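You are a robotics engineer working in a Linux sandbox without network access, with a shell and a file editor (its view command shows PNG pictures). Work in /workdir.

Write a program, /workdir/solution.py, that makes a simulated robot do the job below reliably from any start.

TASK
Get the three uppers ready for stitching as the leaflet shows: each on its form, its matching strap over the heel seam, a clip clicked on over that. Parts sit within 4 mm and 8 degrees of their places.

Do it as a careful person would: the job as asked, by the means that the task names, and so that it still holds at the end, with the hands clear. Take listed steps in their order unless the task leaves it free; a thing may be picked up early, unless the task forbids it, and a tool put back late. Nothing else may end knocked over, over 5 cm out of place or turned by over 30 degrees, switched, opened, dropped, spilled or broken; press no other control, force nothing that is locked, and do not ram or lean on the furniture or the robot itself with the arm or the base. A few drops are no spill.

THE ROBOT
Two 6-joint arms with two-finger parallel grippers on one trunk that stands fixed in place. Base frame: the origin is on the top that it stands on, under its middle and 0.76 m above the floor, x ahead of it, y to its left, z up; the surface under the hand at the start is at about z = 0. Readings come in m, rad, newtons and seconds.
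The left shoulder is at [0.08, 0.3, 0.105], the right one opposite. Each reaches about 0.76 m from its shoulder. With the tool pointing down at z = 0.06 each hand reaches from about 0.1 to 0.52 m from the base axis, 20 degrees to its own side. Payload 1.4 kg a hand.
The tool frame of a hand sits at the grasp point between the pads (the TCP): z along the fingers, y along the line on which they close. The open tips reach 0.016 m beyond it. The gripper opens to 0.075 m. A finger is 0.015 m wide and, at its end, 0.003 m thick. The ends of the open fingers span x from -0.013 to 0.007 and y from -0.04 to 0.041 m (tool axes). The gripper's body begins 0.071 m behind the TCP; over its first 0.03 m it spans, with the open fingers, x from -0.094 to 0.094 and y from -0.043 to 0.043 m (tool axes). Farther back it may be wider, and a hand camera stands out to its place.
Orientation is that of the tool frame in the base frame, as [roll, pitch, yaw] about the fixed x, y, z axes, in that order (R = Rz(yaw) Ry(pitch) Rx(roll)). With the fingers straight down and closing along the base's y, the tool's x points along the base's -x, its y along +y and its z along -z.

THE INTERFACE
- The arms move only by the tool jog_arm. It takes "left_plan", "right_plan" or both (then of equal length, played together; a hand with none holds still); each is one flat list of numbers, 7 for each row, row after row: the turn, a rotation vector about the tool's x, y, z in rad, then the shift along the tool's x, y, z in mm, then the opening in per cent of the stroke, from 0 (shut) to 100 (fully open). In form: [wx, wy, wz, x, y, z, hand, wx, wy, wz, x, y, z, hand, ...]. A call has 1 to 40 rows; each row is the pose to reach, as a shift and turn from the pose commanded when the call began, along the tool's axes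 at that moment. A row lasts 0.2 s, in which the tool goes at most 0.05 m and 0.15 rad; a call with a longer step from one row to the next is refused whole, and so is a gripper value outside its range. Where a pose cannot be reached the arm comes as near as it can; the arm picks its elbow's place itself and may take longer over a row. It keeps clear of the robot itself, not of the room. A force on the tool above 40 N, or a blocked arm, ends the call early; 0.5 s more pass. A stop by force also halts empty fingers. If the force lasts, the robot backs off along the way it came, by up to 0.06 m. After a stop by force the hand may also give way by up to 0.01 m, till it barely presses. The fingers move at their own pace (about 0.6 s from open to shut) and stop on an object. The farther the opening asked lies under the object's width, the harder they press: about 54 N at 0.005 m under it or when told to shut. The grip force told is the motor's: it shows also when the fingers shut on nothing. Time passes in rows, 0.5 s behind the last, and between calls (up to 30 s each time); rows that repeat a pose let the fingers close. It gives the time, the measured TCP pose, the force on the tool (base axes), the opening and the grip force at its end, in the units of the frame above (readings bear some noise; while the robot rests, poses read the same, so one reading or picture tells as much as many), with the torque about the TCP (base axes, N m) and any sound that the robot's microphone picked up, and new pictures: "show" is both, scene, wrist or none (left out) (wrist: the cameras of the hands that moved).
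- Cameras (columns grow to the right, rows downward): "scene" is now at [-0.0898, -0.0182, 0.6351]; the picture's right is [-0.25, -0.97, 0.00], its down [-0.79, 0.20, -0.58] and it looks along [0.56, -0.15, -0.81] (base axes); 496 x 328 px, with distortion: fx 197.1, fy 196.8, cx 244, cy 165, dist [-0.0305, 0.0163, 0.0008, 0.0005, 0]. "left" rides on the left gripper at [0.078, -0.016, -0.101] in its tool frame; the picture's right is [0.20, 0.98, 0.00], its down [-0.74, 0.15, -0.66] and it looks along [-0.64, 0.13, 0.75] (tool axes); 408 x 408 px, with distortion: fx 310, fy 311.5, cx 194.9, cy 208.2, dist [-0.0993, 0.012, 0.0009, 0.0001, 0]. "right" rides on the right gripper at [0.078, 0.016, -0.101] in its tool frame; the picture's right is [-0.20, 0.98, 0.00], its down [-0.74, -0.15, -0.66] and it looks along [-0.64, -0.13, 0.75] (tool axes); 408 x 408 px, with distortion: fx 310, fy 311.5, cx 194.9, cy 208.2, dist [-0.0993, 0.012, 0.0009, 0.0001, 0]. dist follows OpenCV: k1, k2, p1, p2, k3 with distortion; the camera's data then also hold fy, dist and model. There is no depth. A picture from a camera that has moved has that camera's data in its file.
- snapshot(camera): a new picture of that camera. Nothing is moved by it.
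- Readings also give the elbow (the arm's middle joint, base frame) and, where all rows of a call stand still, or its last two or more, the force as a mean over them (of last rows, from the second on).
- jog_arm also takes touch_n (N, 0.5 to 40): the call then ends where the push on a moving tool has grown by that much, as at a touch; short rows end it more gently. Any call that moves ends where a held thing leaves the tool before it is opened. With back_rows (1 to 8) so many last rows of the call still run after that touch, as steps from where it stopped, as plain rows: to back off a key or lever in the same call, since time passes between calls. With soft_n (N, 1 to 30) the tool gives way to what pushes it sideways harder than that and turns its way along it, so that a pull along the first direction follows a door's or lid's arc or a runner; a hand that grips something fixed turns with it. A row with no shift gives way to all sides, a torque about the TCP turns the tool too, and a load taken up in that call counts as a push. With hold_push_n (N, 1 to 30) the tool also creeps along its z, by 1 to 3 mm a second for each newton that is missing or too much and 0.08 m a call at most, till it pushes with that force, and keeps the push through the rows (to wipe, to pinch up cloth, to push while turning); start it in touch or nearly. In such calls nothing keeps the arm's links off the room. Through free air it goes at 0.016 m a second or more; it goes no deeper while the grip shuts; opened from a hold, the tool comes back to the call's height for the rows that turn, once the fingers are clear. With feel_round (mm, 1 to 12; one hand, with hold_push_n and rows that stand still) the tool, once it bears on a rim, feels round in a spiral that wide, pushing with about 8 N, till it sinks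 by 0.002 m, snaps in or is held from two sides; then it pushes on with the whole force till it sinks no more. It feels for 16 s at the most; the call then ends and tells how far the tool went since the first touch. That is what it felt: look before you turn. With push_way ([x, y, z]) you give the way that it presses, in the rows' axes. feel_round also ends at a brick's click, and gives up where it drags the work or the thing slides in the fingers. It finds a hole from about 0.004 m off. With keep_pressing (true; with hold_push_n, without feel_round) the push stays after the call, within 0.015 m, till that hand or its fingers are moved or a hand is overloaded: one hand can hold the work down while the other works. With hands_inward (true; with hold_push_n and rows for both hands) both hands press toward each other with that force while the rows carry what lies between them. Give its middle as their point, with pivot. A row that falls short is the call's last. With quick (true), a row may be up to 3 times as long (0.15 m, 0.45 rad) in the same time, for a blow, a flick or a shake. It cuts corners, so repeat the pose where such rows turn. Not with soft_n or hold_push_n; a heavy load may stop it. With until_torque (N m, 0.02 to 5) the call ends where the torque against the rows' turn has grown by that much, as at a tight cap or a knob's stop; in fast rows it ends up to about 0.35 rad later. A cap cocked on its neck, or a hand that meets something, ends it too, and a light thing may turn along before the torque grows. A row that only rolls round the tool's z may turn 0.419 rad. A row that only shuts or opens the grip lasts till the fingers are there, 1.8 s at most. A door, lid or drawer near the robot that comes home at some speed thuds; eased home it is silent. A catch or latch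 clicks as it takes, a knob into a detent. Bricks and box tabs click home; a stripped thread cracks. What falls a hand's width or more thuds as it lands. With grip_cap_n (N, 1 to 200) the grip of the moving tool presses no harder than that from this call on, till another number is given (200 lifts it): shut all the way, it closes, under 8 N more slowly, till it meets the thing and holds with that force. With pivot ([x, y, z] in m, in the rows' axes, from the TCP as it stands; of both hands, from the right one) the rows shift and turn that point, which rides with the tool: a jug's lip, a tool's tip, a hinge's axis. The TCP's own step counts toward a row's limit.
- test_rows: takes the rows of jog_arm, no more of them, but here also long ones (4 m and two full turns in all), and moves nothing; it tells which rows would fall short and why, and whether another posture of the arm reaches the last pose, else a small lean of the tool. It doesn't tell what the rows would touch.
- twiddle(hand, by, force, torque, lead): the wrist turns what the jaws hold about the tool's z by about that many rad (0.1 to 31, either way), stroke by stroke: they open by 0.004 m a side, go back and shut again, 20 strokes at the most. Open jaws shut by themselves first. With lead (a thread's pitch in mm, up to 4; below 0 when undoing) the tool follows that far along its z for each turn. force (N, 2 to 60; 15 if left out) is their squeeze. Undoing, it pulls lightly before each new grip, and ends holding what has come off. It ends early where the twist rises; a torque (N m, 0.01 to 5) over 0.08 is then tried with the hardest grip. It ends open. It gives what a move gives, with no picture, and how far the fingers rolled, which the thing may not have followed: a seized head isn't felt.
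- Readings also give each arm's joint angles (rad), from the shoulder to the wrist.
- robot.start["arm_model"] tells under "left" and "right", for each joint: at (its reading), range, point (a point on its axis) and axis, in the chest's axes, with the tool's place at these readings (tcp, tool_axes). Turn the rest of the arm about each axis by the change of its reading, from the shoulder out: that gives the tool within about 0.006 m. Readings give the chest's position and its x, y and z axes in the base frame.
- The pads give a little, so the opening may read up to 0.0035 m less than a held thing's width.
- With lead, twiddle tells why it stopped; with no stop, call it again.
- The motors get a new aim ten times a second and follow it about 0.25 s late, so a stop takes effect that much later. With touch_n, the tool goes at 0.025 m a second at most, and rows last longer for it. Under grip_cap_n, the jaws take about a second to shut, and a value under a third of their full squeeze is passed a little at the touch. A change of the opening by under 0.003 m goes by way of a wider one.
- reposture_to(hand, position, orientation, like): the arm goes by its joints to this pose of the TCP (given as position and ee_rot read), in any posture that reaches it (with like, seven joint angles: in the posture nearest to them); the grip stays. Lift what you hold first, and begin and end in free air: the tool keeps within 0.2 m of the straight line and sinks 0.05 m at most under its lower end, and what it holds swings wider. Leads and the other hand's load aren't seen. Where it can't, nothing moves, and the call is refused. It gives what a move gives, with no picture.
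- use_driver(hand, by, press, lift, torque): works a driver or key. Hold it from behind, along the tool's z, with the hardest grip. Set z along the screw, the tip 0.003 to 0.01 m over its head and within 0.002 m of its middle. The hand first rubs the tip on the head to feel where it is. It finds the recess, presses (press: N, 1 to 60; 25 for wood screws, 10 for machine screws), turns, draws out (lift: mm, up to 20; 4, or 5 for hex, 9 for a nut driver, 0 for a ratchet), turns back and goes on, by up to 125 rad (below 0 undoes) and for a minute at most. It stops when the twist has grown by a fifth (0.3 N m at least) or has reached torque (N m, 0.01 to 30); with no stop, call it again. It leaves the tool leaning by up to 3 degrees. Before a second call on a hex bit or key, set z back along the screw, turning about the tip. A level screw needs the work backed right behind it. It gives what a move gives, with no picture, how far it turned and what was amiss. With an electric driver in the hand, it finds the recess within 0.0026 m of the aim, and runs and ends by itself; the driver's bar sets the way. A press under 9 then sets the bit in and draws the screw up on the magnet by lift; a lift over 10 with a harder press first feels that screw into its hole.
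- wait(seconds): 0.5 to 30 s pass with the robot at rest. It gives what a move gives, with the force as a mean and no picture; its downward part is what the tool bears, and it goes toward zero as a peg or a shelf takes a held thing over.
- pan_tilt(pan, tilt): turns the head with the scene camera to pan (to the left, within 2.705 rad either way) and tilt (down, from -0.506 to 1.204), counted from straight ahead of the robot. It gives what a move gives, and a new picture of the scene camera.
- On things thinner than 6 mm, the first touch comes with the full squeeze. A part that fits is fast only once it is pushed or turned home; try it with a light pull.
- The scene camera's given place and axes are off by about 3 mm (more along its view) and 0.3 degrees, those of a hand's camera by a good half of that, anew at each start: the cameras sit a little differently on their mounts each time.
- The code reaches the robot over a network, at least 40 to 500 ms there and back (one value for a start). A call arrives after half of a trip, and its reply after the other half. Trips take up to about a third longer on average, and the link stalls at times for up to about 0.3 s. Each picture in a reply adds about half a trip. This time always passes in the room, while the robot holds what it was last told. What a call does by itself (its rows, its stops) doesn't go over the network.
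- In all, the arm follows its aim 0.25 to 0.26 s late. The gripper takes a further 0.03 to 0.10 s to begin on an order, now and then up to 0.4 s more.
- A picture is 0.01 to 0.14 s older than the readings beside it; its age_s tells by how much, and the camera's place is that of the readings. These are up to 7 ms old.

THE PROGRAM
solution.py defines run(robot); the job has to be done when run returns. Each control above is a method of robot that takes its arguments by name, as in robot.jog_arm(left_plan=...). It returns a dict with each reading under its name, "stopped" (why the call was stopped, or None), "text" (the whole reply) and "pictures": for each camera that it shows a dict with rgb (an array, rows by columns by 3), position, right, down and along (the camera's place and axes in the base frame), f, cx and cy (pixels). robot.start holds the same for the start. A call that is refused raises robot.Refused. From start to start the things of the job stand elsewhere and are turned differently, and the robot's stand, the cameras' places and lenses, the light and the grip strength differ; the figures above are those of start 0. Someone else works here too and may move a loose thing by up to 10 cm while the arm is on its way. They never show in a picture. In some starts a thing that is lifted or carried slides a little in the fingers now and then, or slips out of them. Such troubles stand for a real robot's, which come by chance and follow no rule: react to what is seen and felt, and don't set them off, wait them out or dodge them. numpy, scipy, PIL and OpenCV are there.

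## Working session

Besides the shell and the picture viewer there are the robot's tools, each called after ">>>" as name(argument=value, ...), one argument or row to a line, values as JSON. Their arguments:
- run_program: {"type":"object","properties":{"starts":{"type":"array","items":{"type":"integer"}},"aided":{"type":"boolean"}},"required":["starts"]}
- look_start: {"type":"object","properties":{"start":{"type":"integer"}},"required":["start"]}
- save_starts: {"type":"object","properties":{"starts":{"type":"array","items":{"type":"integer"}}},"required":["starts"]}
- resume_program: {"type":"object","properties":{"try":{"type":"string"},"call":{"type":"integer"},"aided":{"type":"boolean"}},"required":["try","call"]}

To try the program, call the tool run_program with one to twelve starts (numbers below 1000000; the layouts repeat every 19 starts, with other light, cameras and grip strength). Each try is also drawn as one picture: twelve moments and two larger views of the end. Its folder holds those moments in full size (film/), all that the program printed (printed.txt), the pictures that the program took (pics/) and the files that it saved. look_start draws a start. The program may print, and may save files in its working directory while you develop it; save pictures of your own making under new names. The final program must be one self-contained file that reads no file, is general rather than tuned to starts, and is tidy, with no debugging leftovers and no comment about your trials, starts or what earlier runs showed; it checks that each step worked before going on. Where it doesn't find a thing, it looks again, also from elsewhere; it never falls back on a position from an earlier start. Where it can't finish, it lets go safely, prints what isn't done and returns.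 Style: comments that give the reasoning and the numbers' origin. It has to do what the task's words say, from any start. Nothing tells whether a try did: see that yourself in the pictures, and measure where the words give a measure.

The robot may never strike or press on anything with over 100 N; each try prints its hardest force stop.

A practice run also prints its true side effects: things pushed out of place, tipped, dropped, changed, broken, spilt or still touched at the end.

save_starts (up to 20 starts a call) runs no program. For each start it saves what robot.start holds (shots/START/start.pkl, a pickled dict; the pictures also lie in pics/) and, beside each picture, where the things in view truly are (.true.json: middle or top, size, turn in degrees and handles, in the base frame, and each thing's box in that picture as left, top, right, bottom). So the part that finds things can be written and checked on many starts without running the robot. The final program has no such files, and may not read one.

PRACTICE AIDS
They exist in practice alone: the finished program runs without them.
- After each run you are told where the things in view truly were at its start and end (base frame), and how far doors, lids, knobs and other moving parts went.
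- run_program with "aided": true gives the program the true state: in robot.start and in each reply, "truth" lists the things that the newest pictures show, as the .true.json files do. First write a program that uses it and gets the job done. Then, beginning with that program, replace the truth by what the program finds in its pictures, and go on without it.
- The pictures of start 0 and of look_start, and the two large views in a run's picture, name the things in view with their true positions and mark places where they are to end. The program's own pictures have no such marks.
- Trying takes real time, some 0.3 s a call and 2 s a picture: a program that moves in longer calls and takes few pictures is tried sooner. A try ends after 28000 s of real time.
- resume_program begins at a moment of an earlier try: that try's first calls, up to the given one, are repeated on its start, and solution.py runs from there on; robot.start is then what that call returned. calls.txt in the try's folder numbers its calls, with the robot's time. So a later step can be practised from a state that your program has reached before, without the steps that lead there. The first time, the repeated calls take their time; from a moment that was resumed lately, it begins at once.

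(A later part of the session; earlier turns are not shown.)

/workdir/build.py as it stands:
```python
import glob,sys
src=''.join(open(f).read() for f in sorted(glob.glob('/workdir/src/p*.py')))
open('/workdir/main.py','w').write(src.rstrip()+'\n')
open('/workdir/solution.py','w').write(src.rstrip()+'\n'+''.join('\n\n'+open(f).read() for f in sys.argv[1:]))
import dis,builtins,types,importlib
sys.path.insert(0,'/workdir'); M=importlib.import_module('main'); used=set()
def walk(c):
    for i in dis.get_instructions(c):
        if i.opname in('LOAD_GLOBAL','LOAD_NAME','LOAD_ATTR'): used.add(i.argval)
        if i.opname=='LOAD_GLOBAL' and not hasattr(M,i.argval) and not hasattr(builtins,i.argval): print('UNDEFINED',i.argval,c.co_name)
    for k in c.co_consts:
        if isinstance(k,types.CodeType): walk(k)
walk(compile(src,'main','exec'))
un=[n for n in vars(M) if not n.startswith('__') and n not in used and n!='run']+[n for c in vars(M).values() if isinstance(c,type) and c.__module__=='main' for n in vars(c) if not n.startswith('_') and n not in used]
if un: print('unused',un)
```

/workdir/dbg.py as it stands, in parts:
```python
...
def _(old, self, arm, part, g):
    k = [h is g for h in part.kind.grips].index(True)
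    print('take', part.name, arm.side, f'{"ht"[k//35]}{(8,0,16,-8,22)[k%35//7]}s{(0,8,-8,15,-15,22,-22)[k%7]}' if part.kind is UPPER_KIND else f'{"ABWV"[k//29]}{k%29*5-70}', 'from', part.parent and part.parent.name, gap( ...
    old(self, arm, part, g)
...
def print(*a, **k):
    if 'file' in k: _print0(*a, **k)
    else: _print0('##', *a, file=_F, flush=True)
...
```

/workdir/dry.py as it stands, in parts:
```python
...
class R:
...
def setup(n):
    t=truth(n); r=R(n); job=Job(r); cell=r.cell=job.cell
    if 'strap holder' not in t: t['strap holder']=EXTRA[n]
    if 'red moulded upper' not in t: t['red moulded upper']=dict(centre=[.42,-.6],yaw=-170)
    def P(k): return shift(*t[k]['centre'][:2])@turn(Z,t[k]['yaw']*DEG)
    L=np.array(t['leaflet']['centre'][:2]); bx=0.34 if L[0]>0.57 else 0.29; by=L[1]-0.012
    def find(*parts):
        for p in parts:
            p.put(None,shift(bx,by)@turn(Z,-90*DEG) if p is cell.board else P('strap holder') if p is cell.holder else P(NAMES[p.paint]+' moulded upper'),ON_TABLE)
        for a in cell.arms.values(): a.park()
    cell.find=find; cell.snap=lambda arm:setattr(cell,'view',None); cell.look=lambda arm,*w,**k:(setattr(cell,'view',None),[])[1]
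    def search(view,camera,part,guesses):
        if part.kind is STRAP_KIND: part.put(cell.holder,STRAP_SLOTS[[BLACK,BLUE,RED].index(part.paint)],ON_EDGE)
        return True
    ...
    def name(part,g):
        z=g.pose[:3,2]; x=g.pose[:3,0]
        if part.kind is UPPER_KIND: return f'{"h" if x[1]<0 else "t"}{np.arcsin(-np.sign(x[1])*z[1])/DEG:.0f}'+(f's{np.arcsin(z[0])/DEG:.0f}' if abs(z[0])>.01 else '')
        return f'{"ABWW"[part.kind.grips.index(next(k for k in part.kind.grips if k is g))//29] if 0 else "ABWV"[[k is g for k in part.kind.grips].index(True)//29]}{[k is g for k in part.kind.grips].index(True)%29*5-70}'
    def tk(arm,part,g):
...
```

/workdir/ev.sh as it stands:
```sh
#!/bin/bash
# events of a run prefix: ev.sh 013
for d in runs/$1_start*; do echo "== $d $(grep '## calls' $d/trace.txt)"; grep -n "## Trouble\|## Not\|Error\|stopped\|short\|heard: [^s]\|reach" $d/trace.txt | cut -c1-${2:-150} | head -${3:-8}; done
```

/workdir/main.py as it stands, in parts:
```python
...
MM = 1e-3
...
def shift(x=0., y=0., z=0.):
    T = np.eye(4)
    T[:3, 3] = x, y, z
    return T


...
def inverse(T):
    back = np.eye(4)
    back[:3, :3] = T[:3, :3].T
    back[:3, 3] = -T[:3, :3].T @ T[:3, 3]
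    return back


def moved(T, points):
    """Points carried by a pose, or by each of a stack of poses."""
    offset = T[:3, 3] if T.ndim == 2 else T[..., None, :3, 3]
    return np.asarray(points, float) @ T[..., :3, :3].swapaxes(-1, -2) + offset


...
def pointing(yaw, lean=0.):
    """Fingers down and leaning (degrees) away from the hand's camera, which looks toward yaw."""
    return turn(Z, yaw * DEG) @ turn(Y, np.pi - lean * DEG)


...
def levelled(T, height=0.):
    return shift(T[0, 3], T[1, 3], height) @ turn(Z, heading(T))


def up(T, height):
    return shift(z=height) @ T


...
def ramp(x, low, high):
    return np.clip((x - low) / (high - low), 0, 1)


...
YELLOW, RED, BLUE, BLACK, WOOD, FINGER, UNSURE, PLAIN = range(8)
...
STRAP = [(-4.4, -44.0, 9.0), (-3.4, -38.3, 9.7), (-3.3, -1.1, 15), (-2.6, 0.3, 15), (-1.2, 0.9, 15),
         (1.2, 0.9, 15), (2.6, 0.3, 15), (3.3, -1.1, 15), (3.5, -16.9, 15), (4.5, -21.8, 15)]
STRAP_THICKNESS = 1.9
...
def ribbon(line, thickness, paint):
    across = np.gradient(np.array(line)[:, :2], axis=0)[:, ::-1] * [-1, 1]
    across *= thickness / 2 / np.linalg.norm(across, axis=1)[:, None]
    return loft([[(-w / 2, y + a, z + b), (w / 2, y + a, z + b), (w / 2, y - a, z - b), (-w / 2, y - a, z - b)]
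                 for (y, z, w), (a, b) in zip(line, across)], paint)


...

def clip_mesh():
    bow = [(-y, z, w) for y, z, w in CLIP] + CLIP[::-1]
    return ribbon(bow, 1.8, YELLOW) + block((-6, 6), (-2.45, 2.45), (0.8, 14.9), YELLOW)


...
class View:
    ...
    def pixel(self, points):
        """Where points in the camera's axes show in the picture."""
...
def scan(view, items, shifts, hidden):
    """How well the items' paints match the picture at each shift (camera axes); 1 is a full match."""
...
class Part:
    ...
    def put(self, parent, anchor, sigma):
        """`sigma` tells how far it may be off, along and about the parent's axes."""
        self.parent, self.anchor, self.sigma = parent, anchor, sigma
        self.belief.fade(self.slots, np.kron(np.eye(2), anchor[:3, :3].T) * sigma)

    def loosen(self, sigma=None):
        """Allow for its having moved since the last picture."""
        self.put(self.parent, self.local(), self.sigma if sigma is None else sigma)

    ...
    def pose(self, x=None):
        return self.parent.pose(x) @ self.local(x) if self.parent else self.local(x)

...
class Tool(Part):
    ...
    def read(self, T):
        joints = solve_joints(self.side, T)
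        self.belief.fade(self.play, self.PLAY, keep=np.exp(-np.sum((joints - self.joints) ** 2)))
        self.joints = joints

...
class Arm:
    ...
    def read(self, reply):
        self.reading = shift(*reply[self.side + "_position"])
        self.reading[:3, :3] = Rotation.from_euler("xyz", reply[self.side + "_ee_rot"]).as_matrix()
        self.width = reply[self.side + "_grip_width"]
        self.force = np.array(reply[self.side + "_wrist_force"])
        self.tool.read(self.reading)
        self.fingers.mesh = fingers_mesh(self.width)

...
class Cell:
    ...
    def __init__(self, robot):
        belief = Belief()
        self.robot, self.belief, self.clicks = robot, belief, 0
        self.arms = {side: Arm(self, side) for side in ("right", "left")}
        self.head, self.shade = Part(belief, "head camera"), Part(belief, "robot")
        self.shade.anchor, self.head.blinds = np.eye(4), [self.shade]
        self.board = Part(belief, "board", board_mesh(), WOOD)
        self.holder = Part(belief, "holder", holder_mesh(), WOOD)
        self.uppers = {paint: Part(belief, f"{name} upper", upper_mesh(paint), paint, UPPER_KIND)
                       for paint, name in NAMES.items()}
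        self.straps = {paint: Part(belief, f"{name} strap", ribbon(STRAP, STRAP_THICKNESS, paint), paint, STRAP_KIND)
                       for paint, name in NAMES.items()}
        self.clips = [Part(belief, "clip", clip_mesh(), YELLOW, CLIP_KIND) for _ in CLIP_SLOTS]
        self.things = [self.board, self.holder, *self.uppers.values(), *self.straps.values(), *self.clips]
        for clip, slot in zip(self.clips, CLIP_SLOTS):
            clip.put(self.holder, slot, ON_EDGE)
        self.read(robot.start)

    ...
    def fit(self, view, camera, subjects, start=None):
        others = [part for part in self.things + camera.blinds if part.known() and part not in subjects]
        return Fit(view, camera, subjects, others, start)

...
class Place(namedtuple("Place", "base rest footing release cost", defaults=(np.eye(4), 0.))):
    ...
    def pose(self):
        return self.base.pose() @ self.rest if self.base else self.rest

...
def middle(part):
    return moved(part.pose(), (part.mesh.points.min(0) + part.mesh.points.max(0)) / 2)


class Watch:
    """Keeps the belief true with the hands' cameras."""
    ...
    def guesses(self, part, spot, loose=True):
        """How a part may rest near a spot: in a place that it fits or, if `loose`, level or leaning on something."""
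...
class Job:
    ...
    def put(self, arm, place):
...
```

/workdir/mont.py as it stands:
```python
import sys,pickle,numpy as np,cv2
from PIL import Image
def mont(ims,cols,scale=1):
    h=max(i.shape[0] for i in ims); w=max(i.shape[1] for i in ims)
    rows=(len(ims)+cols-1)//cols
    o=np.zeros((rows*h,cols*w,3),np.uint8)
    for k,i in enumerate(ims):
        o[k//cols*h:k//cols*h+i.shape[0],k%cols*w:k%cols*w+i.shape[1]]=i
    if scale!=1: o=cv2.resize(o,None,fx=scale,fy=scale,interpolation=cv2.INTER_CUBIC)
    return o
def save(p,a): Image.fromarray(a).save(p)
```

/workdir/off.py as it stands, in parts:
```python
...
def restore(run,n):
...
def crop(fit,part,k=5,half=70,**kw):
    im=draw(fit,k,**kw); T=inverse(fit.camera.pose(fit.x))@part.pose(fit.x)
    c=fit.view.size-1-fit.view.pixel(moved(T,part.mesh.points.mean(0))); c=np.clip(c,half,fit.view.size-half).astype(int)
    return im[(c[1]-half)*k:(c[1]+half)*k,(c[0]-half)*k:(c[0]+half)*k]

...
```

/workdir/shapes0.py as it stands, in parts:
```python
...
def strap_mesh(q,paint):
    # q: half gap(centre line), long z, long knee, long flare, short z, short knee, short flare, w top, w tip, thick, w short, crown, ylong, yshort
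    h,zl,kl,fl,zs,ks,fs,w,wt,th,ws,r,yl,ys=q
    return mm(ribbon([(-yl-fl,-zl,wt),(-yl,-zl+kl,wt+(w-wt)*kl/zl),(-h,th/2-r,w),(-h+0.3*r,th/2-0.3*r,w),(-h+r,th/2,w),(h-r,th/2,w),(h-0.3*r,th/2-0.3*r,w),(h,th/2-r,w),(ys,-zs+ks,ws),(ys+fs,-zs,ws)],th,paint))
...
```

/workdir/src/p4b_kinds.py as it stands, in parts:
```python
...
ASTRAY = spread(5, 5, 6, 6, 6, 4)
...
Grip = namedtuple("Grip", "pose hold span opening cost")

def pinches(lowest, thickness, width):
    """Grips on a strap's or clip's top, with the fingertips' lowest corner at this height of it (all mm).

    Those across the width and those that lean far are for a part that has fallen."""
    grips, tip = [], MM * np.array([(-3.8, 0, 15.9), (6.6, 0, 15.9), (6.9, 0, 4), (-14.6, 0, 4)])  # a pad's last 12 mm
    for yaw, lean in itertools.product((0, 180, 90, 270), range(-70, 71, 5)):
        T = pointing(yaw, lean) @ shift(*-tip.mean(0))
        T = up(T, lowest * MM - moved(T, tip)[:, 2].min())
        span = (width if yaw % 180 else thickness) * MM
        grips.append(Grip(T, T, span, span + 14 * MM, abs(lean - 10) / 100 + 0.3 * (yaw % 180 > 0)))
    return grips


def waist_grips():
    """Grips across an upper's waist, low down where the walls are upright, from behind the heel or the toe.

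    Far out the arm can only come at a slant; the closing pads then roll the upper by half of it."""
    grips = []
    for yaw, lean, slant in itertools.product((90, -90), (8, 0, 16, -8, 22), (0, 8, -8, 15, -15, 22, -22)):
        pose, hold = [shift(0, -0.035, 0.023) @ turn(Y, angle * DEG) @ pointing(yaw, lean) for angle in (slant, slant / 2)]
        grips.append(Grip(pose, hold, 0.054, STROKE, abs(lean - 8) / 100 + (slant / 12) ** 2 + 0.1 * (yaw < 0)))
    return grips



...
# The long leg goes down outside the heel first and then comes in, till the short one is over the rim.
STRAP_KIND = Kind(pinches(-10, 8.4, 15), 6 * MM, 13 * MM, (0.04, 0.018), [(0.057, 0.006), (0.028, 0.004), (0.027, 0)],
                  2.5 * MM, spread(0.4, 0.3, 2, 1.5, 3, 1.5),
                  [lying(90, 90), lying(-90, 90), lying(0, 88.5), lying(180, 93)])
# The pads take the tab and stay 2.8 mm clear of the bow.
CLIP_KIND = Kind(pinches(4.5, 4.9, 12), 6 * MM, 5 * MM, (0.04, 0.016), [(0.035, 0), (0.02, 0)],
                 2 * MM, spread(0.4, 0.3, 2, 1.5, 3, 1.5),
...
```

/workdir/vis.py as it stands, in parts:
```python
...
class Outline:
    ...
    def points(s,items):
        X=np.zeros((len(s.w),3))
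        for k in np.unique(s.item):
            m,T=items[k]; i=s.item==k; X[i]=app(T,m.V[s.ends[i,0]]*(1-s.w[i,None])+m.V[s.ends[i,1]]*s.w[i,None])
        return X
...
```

```bash
cd /workdir; sed -i 's/by=L\[1\]-0.012/by=min((-0.229,-0.28,-0.33,-0.38),key=lambda y:abs(y-(L[1]-0.012)))/' dry.py; ./ev.sh 016 150 5; grep -n "^##" runs/016_start15/trace.txt | cut -c1-170 | sed -n '18,50p'
```

```text
== runs/016_start0 ## calls 445 cpu 154 time 625.8
== runs/016_start15 ## calls 750 cpu 853 time 2265.3
173:c141 t239 r n12 [ 215.7 -344.3  139.3] F [ 0.4 -0.3  0. ] w0.0 heard: thud stopped in row 12 (right hand): the held thing left the tool; the comma
174:## Trouble: the red strap has left the fingers.
218:## Trouble: the red strap is nowhere to be seen.
263:## Trouble: the red strap is nowhere to be seen.
308:## Trouble: the red strap is nowhere to be seen.
== runs/016_start17 ## calls 395 cpu 331 time 722.4
89:c73 t146 r n29 [278.5 124.9 205. ] F [-0.1  0.2 -0.8] w0.1 heard: thud stopped in row 9 (right hand): the held thing left the tool; the commanded p
90:## Trouble: the blue upper has left the fingers.
105:c87 t179 r n6 [252.4 232.8  66.8] F [-0.1 -0.8 -0.9] w0.0 stopped in row 6 (right hand): the held thing left the tool; the commanded pose is now t
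106:## Trouble: the blue upper has left the fingers.
209:c175 t328 r n24 [ 255.2 -116.1   73. ] F [0.3 0.9 0.1] w0.0 heard: thud stopped in row 24 (right hand): the held thing left the tool; the commande
== runs/016_start4 ## calls 431 cpu 191 time 694.1
27:## Trouble: the black upper has moved.
34:## Trouble: the black upper has moved.
130:## hold red upper [-1.  -0.4 -0.4 -3.9  0.6  0.7]
137:## hold red upper [-1.  -0.4 -0.5 -4.   0.5  0.7]
146:## let go red upper off [-0.3 -0.1  0.4 -0.  -0.2 -0.1]
151:## inspect red upper [-0.6  0.2  0.   0.   0.  -0.1]
158:## take red strap right A10 from holder [ 158.  -554.5   63.5    0.3    0.2  -81.1]
171:## hold red strap [ 0.  -0.2  0.   0.4  0.   0.4]
172:## put red strap on blue upper [ 220.2 -346.9   70.    -0.1    0.1  -90.5] tilt 0
174:## Trouble: the red strap has left the fingers.
218:## Trouble: the red strap is nowhere to be seen.
263:## Trouble: the red strap is nowhere to be seen.
308:## Trouble: the red strap is nowhere to be seen.
352:## Trouble: the red strap is nowhere to be seen.
397:## Trouble: the red strap is nowhere to be seen.
442:## Trouble: the red strap is nowhere to be seen.
486:## Trouble: the red strap is nowhere to be seen.
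534:## Trouble: the red strap is nowhere to be seen.
582:## Trouble: the red strap is nowhere to be seen.
626:## Trouble: the red strap is nowhere to be seen.
671:## Trouble: the red strap is nowhere to be seen.
722:## Trouble: the red strap is nowhere to be seen.
770:## Trouble: the red strap is nowhere to be seen.
815:## Trouble: the red strap is nowhere to be seen.
817:## Not done: the red strap over its seam; the black strap over its seam; the blue strap over its seam; a clip on the red upper; a clip on the black upper; a clip on t
829:## calls 750 cpu 853 time 2265.3
```

```bash
cd /workdir; sed -n '173,222p' runs/016_start15/trace.txt | cut -c1-200; echo; grep -n "^##\|search" runs/016_start17/trace.txt | cut -c1-190 | awk 'NR>7' | grep -v "hold" | head -60
```

```text
c141 t239 r n12 [ 215.7 -344.3  139.3] F [ 0.4 -0.3  0. ] w0.0 heard: thud stopped in row 12 (right hand): the held thing left the tool; the commanded pose is now the measured one
## Trouble: the red strap has left the fingers.
c142 t244 r n15 [ 181.2 -337.1  147.5] F [ 0.2 -0.7 -0.4] w74.9
  fit42 c143 board:106/106 fingers:129/130 cam [ 0.1 -0.3 -0.1 -0.2  0.   0.1]
c144 t249 r n19 [ 258.  -453.8   48.5] F [-0.3 -0.3 -0.7] w74.9
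  fit43 c145 board:14/15 fingers:127/138 cam [ 0.1  0.3 -0.  -0.   0.   0.1]
  search44 c145 red strap False 13s 14/64 5/70 17/60 16/62 17/66 17/41 12/40 15/35 19/49 6/45
c146 t268 r n20 [ 217.3 -358.2  143.3] F [-0.7  0.1 -0.1] w74.9
  fit45 c147 board:65/65 fingers:115/117 cam [ 0.2 -0.  -0.  -0.1 -0.1  0.1]
c148 t272 r n10 [ 213.8 -244.9  145.7] F [-0.2 -0.3 -1.1] w74.9
  fit46 c149 board:184/184 fingers:93/99 cam [ 0.  -0.4 -0.8 -0.3 -0.1  0.1]
c150 t276 r n14 [ 225.7 -484.4  145.7] F [ 0.7  0.8 -1.3] w74.9
  fit47 c151 board:0/0 fingers:169/170 cam [-0.  0. -0.  0.  0.  0.]
c152 t281 r n9 [ 351.5 -366.3  144.4] F [-0.7  0.8 -1.6] w74.9
  fit48 c153 board:18/18 fingers:162/169 cam [-0.   0.1  0.   0.   0.1 -0. ]
c154 t286 r n14 [ 102.5 -480.6  148.9] F [ 0.9 -1.1  0.7] w74.9
  fit49 c155 board:0/0 fingers:166/170 cam [-0.  0. -0.  0.  0.  0.]
c156 t292 r n18 [ 353.1 -240.2  143.6] F [-0.1  0.1 -1.5] w74.9
  fit50 c157 board:30/31 fingers:163/170 cam [ 0.3  0.7 -0.8 -0.  -0.2 -0.1]
c158 t296 r n12 [ 361.  -493.1  147.3] F [0.5 0.6 1.2] w74.9
  fit51 c159 board:0/0 fingers:169/170 cam [-0.  0. -0.  0.  0.  0.]
c160 t303 r n18 [ 227.6 -120.4  147. ] F [0.7 0.8 0.6] w74.9
  fit52 c161 board:61/61 fingers:134/134 cam [ 0.   0.1  0.   0.  -0.1  0.1]
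c162 t306 r n8 [ 102.  -123.   145.7] F [0.1 0.6 0.8] w74.9
  fit53 c163 board:47/47 fingers:162/169 cam [ 0.1  0.  -0.1 -0.1  0.   0. ]
c164 t313 r n29 [ 229.  -623.2  147.4] F [ 0.8 -1.4  1. ] w74.9
  fit54 c165 board:0/0 fingers:168/169 cam [-0.  0. -0.  0.  0.  0.]
c166 t320 r n21 [ 359.  -112.   145.2] F [-0.3 -0.1  0.3] w74.9
  fit55 c167 board:20/20 fingers:167/169 cam [-0.  0.  0. -0. -0. -0.]
c168 t327 r n24 [ 106.2 -616.7  141.6] F [-0.6 -0.4  0.1] w74.9
  fit56 c169 board:0/0 fingers:168/169 cam [-0.  0. -0.  0.  0.  0.]
c170 t332 r n11 [ 344.7 -607.   139.3] F [-1.4  0.6 -1.4] w74.9
  fit57 c171 board:0/0 fingers:168/169 cam [-0.  0. -0.  0.  0.  0.]
c172 t340 r n26 [233.1  11.7 141.5] F [0.2 0.7 0.6] w74.9
  fit58 c173 board:0/0 fingers:168/169 cam [-0.  0. -0.  0. -0. -0.]
c174 t345 r n14 [149.8   1.7 138.5] F [0.7 0.3 0. ] w74.9
  fit59 c175 board:0/0 fingers:167/169 cam [-0.  0. -0.  0.  0.  0.]
c176 t350 r n16 [346.4   2.7 137.3] F [-1.3 -0.4 -0.4] w74.9
  fit60 c177 board:0/0 fingers:168/169 cam [-0.  0. -0.  0.  0.  0.]
c178 t354 r n9 [235.1 132.5 141.2] F [-0.8 -0.9  0.3] w74.9
  fit61 c179 board:0/0 fingers:168/169 cam [-0.  0.  0.  0. -0. -0.]
c180 t360 r n13 [151.1 142.9 134.2] F [-0.4 -0.4 -0.2] w74.9
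  fit62 c181 board:0/0 fingers:165/169 cam [-0.  0. -0.  0.  0.  0.]
c182 t364 r n15 [343.8 119.4 120.5] F [0.1 0.7 0.2] w74.9
  fit63 c183 board:0/0 fingers:162/169 cam [-0.  0.  0.  0.  0. -0.]
## Trouble: the red strap is nowhere to be seen.
c184 t372 r n26 [ 184.9 -370.4  145.7] F [ 1.   0.6 -0.1] w74.9
  fit64 c185 board:126/126 fingers:78/80 cam [ 0.1 -0.1  0.4 -0.2  0.2 -0. ]
c186 t376 r n9 [ 256.5 -450.1   46.5] F [ 0.1 -0.1  0.1] w74.9
  fit65 c187 board:11/15 fingers:123/137 cam [-0.   0.3  0.1 -0.  -0.   0.1]

22:## take black upper right h8s0 from None [294.9  51.7  -0.    0.   -0.  -77.7]
43:## put black upper on board [ 291.  -230.9   12.1    0.     0.1  -89.9] tilt 0
62:## let go black upper off [-0.4  0.5  0.6  0.2  0.   0. ]
67:## inspect black upper [ 0.3  0.2  0.   0.   0.  -0.4]
68:## take blue upper right h16s15 from None [302.2 229.6   0.    0.    0.  -82.7]
88:## put blue upper on board [ 294.2 -345.7   12.     0.     0.1  -90.1] tilt 0
90:## Trouble: the blue upper has left the fingers.
92:  search26 c75 blue upper True 2s 27/30 27/30 None [289.2 241.6   0.    0.    0.  -73.6] sig 0.3
93:## take blue upper right h22s15 from None [289.2 241.6   0.    0.    0.  -73.6]
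106:## Trouble: the blue upper has left the fingers.
109:  search30 c90 blue upper True 2s 25/28 26/29 None [282.5 253.5   0.    0.    0.  -70.8] sig 0.3
110:## take blue upper left h0s0 from None [282.5 253.5   0.    0.    0.  -70.8]
129:## put blue upper on None [181.8 192.    0.    0.    0.  -30. ] tilt 0
142:## let go blue upper off [ 0.2  0.   4.1 -0.   0.1  0.1]
145:## take blue upper right h8s0 from None [181.8 192.    0.    0.    0.  -30. ]
164:## put blue upper on board [ 294.5 -345.7   12.     0.     0.1  -90.1] tilt 0
182:## let go blue upper off [-0.1  0.7  2.2  0.2  0.   0.1]
188:## inspect blue upper [ 0.1 -0.2  0.   0.   0.  -0.4]
189:## take red upper right h8s0 from None [ 422.4 -583.    -0.     0.     0.1 -165. ]
208:## put red upper on board [ 288.9 -115.6   12.2   -0.     0.1  -90.1] tilt 0
210:## Trouble: the red upper has left the fingers.
213:  search47 c178 red upper True 3s 20/21 21/22 None [ 296.9 -118.1   -0.     0.    -0.   -89.3] sig 0.3
214:## take red upper right h8s0 from None [ 296.9 -118.1   -0.     0.    -0.   -89.3]
230:## put red upper on board [ 289.1 -115.8   12.    -0.     0.1  -90. ] tilt 0
249:## let go red upper off [-0.6  0.4  0.5  0.1 -0.1 -0.1]
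254:## inspect red upper [-1.1 -0.5  0.   0.   0.  -0.2]
280:## put red strap on black upper [ 174.2 -228.8   68.2   -0.     0.1  -90.4] tilt 0
309:## let go red strap off [ 0.3  0.4  0.6  0.   0.1 -0.1]
312:## take red strap right B10 from black upper [ 174.8 -228.6   68.6   -0.2    0.1  -90.3]
336:## put red strap on red upper [ 173.8 -113.3   66.7   -0.     0.1  -90.1] tilt 0
365:## let go red strap off [-0.4 -0.2  0.2 -0.1 -0.4  0.4]
370:## inspect red upper [-1.2 -0.6  0.   0.   0.  -0.2] red strap [ 0.4 -0.2 -0.5  0.9  0.2 -1. ]
386:## put black strap on black upper [ 175.1 -229.    68.5   -0.2    0.1  -90. ] tilt 0
413:## let go black strap off [ 0.  -0.4  0.2 -0.2 -0.2  0.2]
419:## inspect black upper [ 0.2  0.4  0.   0.   0.  -0.2] black strap [ 0.7  0.3  0.   0.7 -0.2  1. ]
435:  search87 c361 blue strap False 1s 4/9 3/8 5/8 6/13 5/11
436:## Trouble: the blue strap is not seen in the fingers.
437:## put blue strap on blue upper [ 173.6 -344.1   69.6   -0.     0.1  -90.3] tilt 0
441:  search90 c363 blue strap False 1s 6/10 5/10 4/7 6/11 4/13
442:## Trouble: the blue strap is not seen in the fingers.
443:## put blue strap on blue upper [ 174.1 -344.2   69.6   -0.     0.   -90.2] tilt 0
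447:  search93 c365 blue strap False 1s 6/10 4/10 4/13 4/14 3/6
448:## Trouble: the blue strap is not seen in the fingers.
449:## put blue strap on None [  62.4 -469.    44.4    3.5   -3.2 -150. ] tilt 0
474:## let go blue strap off [-1.   1.7  0.4  0.2 -0.   0.4]
477:## take blue strap right B0 from None [  62.4 -469.    44.4    3.5   -3.2 -150. ]
481:  search96 c393 blue strap True 19s 30/63 29/59 32/63 41/60 30/59 36/58 38/58 27/59 36/60 39/62 None [  88.5 -506.9    6.5   86.6   20.8   21.4] sig 0.4
482:## Trouble: the blue strap has moved.
484:## Trouble: no grip gets the blue strap from where it is to its place.
485:## Trouble: no grip gets the blue strap from where it is to its place.
486:## Trouble: no grip gets the blue strap from where it is to its place.
487:## Trouble: no grip gets the blue strap from where it is to its place.
488:## Trouble: no grip gets the blue strap from where it is to its place.
489:## Trouble: no grip gets the blue strap from where it is to its place.
490:## Trouble: no grip gets the blue strap from where it is to its place.
491:## Trouble: no grip gets the blue strap from where it is to its place.
492:## Trouble: no grip gets the blue strap from where it is to its place.
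493:## Trouble: no grip gets the blue strap from where it is to its place.
494:## Trouble: no grip gets the blue strap from where it is to its place.
496:## Not done: the blue strap over its seam; a clip on the red upper; a clip on the black upper; a clip on the blue upper; the last look at all three.
```

```bash
cd /workdir; python3 off.py 016_start15 42 44 65; cp v/a.png v/b.png; python3 off.py 016_start17 84 87 96; python3 -c "
from PIL import Image; import numpy as np
Image.fromarray(np.vstack([np.array(Image.open(f'v/{k}.png')) for k in 'ba'])).save('v/a.png')"; sed -n '420,436p' runs/016_start17/trace.txt | cut -c1-160
```

```text
## take blue strap right B-25 from holder [ 179.1 -515.4   63.7   -0.4   -0.5 -103.3]
c349 t600 r n30 [ 180.  -492.5  198.6] F [-0.3  0.9 -0.7] w22.5
c350 t602 r n6 [ 179.6 -514.1  113.6] F [ 1.5 -0.2  0.4] w22.5
  fit83 c351 holder:234/244 blue strap:23/25 clip:27/35 clip:32/36 clip:28/35 board:0/0 fingers:68/85 cam [-0.1 -0.6  0.7 -0.2  0.   0. ]
c352 t605 r n3 [ 179.3 -512.3   86.8] F [ 1.   0.5 -0.3] w22.5
c353 t606 r n1 [ 177.8 -513.4   88.1] F [ 1.  -0.2 -0.3] w22.5
  fit84 c354 holder:263/273 blue strap:35/36 clip:27/32 clip:36/39 clip:38/42 board:0/0 fingers:54/85 cam [ 0.  -0.1  0.4 -0.   0.   0. ]
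c355 t608 r n1 [ 178.5 -513.5   83.4] F [-0.9 -0.2 -1. ] w22.5
c356 t609 r n1 [ 178.7 -512.3   79.5] F [-1.4  0.2 -0.2] w22.5
c357 t610 r n1 [ 177.8 -513.6   74.6] F [ 1.6 -0.4  1.1] w22.5
c358 t611 r n1 [ 177.7 -512.7   70.3] F [-0.3  0.2 -0.2] w22.5
c359 t612 r n3 [ 178.6 -513.1   70.2] F [-1.2  0.3 -0.3] w8.1
c360 t615 r n9 [ 178.  -513.5  123.4] F [ 0.4  0.4 -0.8] w8.1
  fit85 c361 blue strap:5/11 board:0/0 cam [ 0. -0. -0.  0.  0.  0.]
  fit86 c361 board:0/0 cam [0. 0. 0. 0. 0. 0.]
  search87 c361 blue strap False 1s 4/9 3/8 5/8 6/13 5/11
## Trouble: the blue strap is not seen in the fingers.
```

View /workdir/v/a.png

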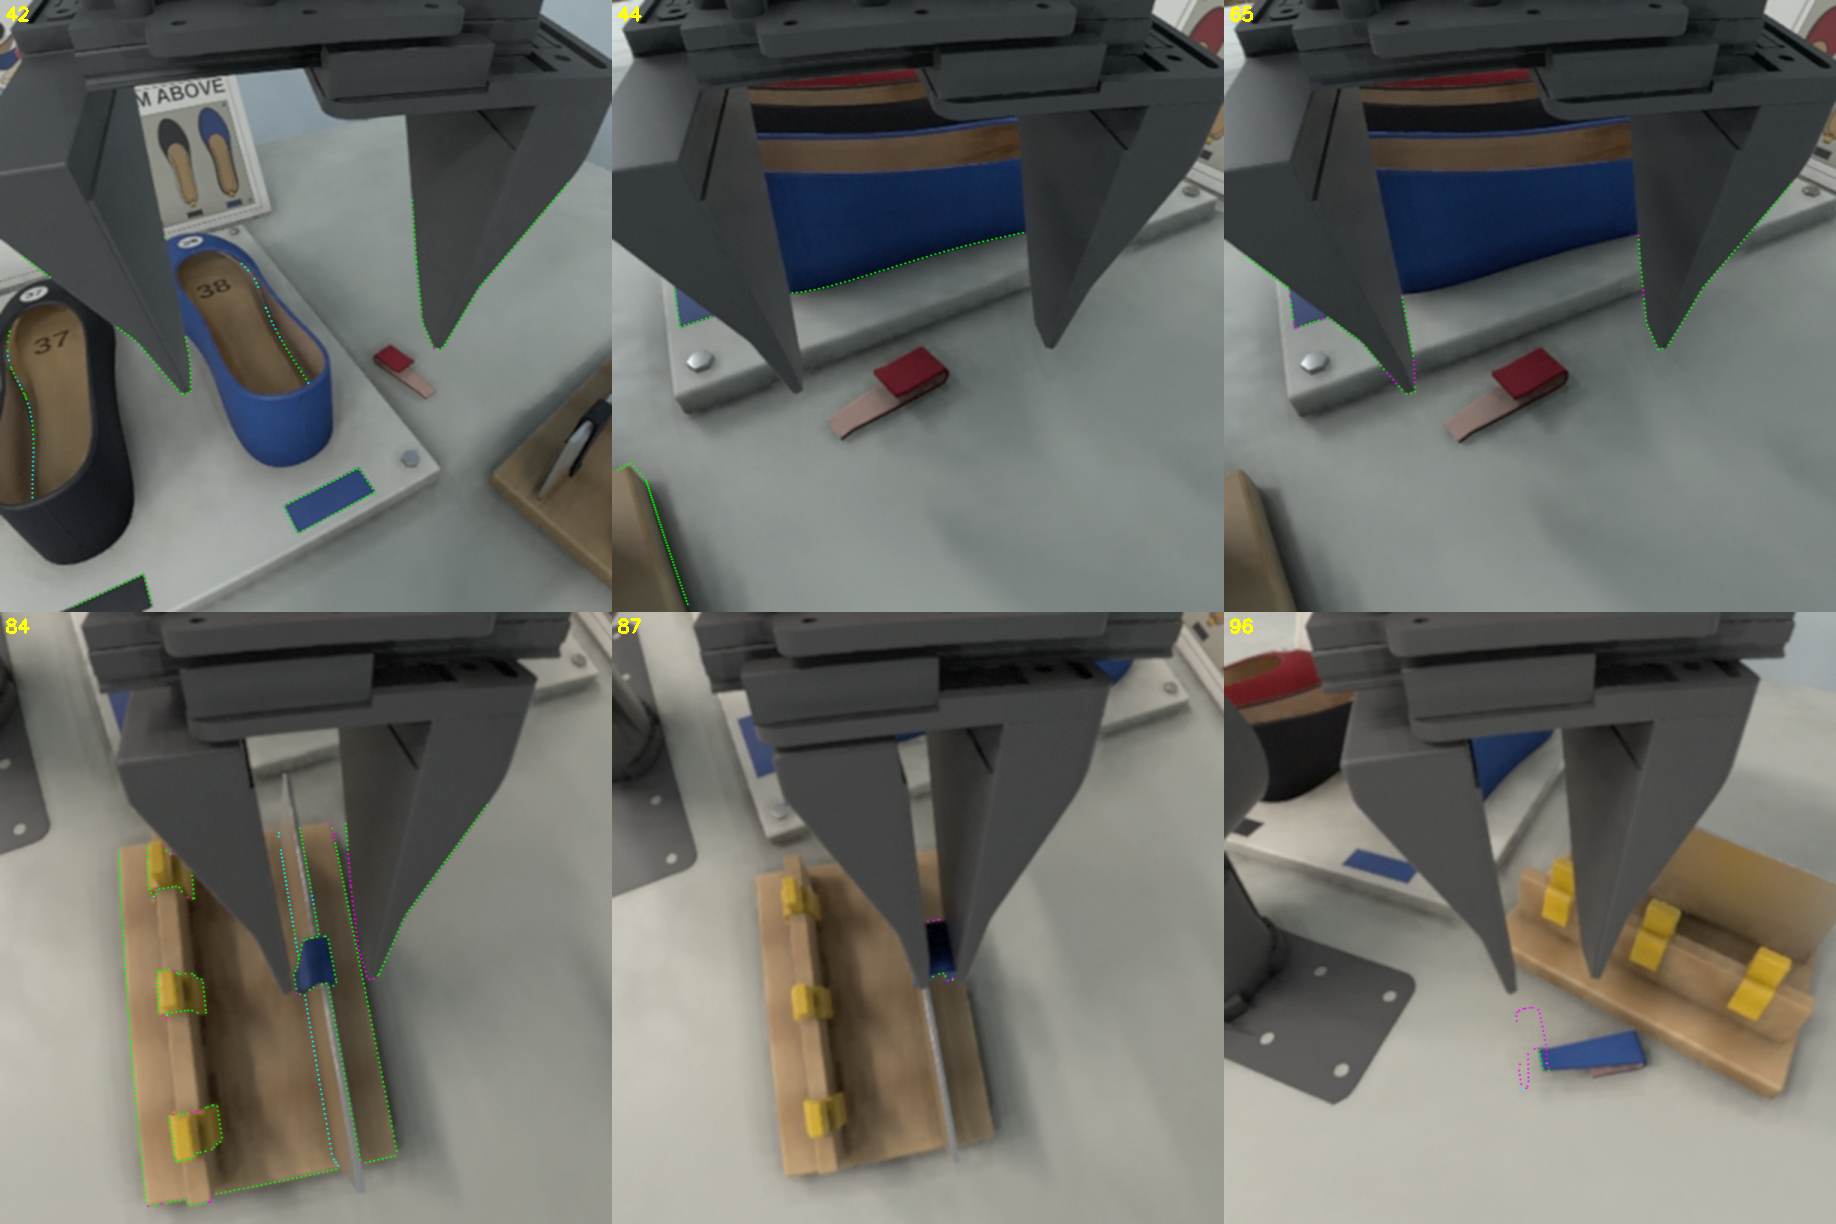

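```bash
cd /workdir; cat > ed.py <<'EOF'
def sub(f,a,b):
    import glob
    f=glob.glob(f'/workdir/src/{f}_*.py')[0]; s=open(f).read(); assert s.count(a)==1,(f,a,s.count(a)); open(f,'w').write(s.replace(a,b))
EOF
python3 - <<'EOF'
from ed import sub
sub('p2','''def clip_mesh():''','''def strap_mesh(paint):
    mesh = ribbon(STRAP, STRAP_THICKNESS, paint)
    mesh.paint[2:8 * (len(STRAP) - 1):4] = WOOD  # its inner face is tan
    return mesh


def clip_mesh():''')
sub('p6','ribbon(STRAP, STRAP_THICKNESS, paint), paint, STRAP_KIND)\n                       for','strap_mesh(paint), paint, STRAP_KIND)\n                       for')
s=open('src/p4b_kinds.py').read()
a=s.index('def pinches'); b=s.index('def waist_grips')
s=s[:a]+'''def pinches(height, thickness, width, shoulder=-np.inf):
    """Grips at this height of a strap or clip, with the pads above its `shoulder` if that is thicker (all mm).

    Those across the width and those that lean far are for a part that has fallen."""
    grips, pad = [], MM * np.array([(-3.8, 0, 15.9), (6.6, 0, 15.9), (6.9, 0, 4), (-14.6, 0, 4)])  # its last 12 mm
    for yaw, lean in itertools.product((0, 180, 90, 270), range(-120, 121, 5)):
        T = up(pointing(yaw, lean) @ shift(-1.4 * MM, 0, -11 * MM), height * MM)  # 5 mm from the fingertips
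        span, cost = width * MM, abs(lean - 10) / 150 + 0.3
        if yaw % 180 == 0:
            T = up(T, max(0, shoulder * MM - moved(T, pad)[:, 2].min()))
            span, cost = thickness * MM, cost - 0.3
        # At a lean of -35 degrees the camera looks down the part's length and sees next to nothing of it.
        grips.append(Grip(T, T, span, span + 14 * MM, cost + 3 * ramp(-abs(lean + 35), -35, 0) ** 2))
    return grips


'''+s[b:]
s=s.replace('pinches(-10, 8.4, 15)','pinches(-4.3, 8.4, 15)').replace('pinches(4.5, 4.9, 12)','pinches(9, 4.9, 12, shoulder=4.5)')
open('src/p4b_kinds.py','w').write(s)
s=open('dbg.py').read().replace('[k//29]}{k%29*5-70}','[k//49]}{k%49*5-120}'); open('dbg.py','w').write(s)
s=open('dry.py').read()
import re
a=s.index("        return f'{\"ABWW\""); b=s.index('\n',a)
s=s[:a]+"        k=[h is g for h in part.kind.grips].index(True); return f'{\"ABWV\"[k//49]}{k%49*5-120}'"+s[b:]; open('dry.py','w').write(s)
EOF
python3 build.py dbg.py
cat > t9.py <<'EOF'
from off import *
import time
ims=[]
m=strap_mesh(RED); n=np.cross(*(m.points[m.faces[:,1:]]-m.points[m.faces[:,:1]]).transpose(1,0,2)); print((n/np.linalg.norm(n,axis=1)[:,None])[m.paint==WOOD][[0,1,8]])
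for run,n,spot in [('016_start15',44,(.256,-.433,.005)),('016_start17',96,(.081,-.489,.005))]:
    cell,view,cam,(part,)=restore(run,n); w=Watch(cell); t=time.time()
    ok=cell.search(view,cam,part,w.guesses(part,np.array(spot))); print(ok,time.time()-t)
    if ok:
        print(middle(part)*1e3,part.pose()[2,:3]*100,part.sigma[2]*1e3); part.loosen(ASTRAY); f=cell.fit(view,cam,[part]); print(f.matched[part],f.shown[part],part.pose(f.x)[2]*100); ims.append(crop(f,part,6,60))
Image.fromarray(np.hstack(ims)).save('v/a.png')
EOF
python3 t9.py
```

```text
unused ['poses', 'shifts']
[[ 0.   1.  -0.2]
 [ 0.   1.  -0. ]
 [-0.  -1.  -0.2]]
True 19.084608793258667
[ 256.9 -441.4   13.7] [-30.3 -76.9 -56.4] 6.0
41 51 [-34.  -74.4 -57.6   0.5]
True 16.948070764541626
[  77.1 -491.2    5.3] [  0.1 -99.9  -4.9] 0.4
59 63 [  0.5 -99.9  -5.2   0.4]
```

View /workdir/v/a.png

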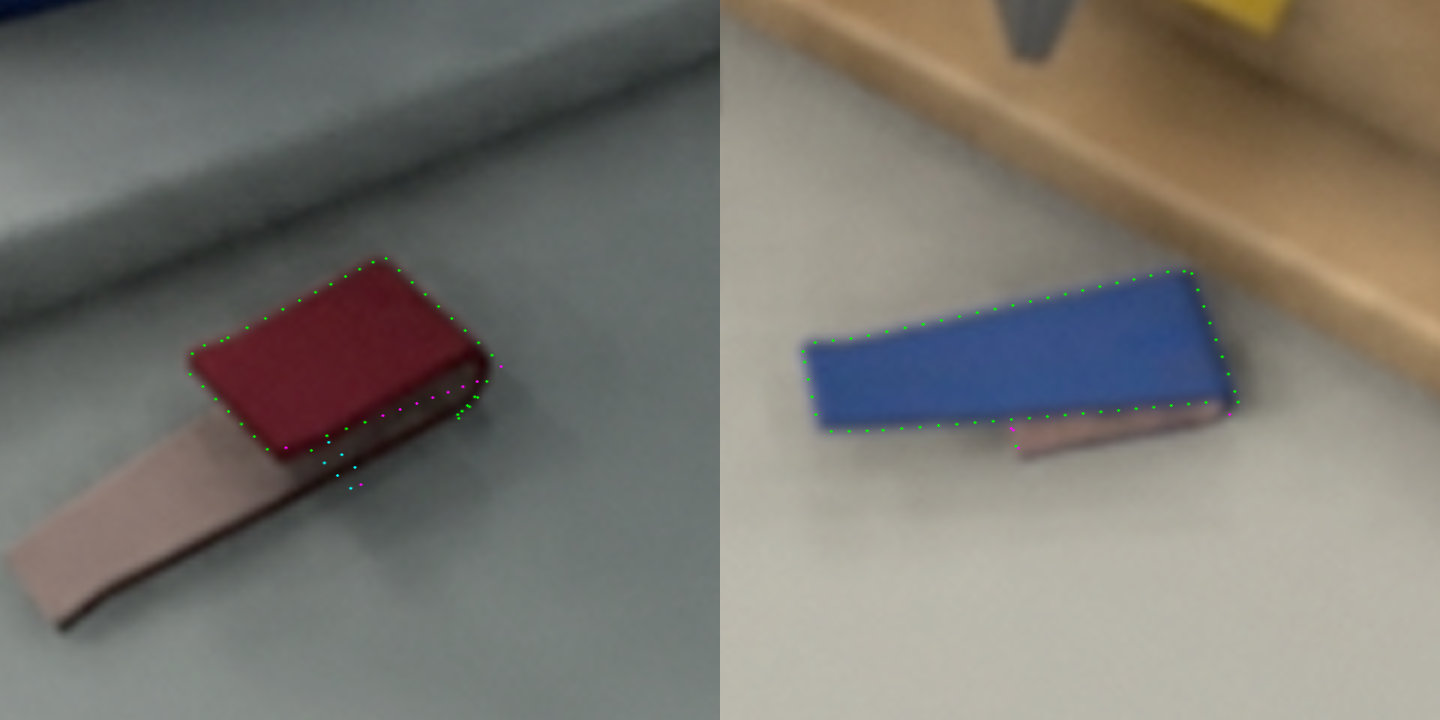

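```bash
cd /workdir; cat > t9.py <<'EOF'
from off import *
cell,view,cam,(part,)=restore('016_start15',44); w=Watch(cell); spot=np.array((.256,-.433,.005))
hidden=np.zeros(view.size[::-1],bool); back=inverse(cam.pose()); ims=[]
for g in w.guesses(part,spot):
    hits=[]
    for k,T in enumerate(g.poses):
        sh=g.shifts@levelled(T)[:3,:3].T; s=scan(view,[(part.mesh,back@T)],sh@back[:3,:3].T,hidden); hits.append((s.max(),k,shift(*sh[s.argmax()])@T))
    hits.sort(key=lambda h:-h[0])
    for s,k,T in hits[:4]:
        part.put(None,T,g.sigma); f=cell.fit(view,cam,[part]); P=part.pose(f.x)
        print(len(g.poses),round(s,2),k,f.matched[part],f.shown[part],P[2,:3]*100,P[:3,3]*1e3,scan(view,[(part.mesh,inverse(cam.pose(f.x))@P)],np.zeros((1,3)),hidden).round(2)*100)
        if len(ims)<2: ims.append(crop(f,part,5,55))
c=view.size-1-view.pixel(moved(back,spot)); c=c.astype(int)
for p in (RED,WOOD): ims.append(np.repeat(cv2.resize(view.maps[p][::-1,::-1][c[1]-55:c[1]+55,c[0]-55:c[0]+55],None,fx=5,fy=5)[...,None]*255,3,2).astype(np.uint8))
Image.fromarray(np.hstack(ims)).save('v/a.png')
EOF
python3 t9.py
```

```text
96 0.24 84 47 85 [ -0.4 -99.9  -5.1] [ 252.8 -434.8    4.2] [13.]
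96 0.19 60 46 81 [ 1.7 99.9  3.3] [ 249.2 -436.3    6.3] [20.]
96 0.19 73 58 98 [  1.  -99.8  -5.9] [ 271.4 -432.6    4.1] [3.]
96 0.18 85 40 80 [ -0.1 -99.9  -5. ] [ 252.3 -435.9    4.3] [11.]
192 0.38 170 35 70 [  6.4 -98.9  13.2] [ 252.9 -435.4    4.5] [27.]
192 0.24 149 38 49 [-30.3 -76.9 -56.4] [ 271.2 -431.3    1.8] [64.]
192 0.23 128 19 40 [40.4 73.6 54.3] [ 254.3 -445.1   17.1] [36.]
192 0.2 122 25 49 [-8.9 92.4 37.1] [ 251.3 -437.9    8.7] [35.]
```

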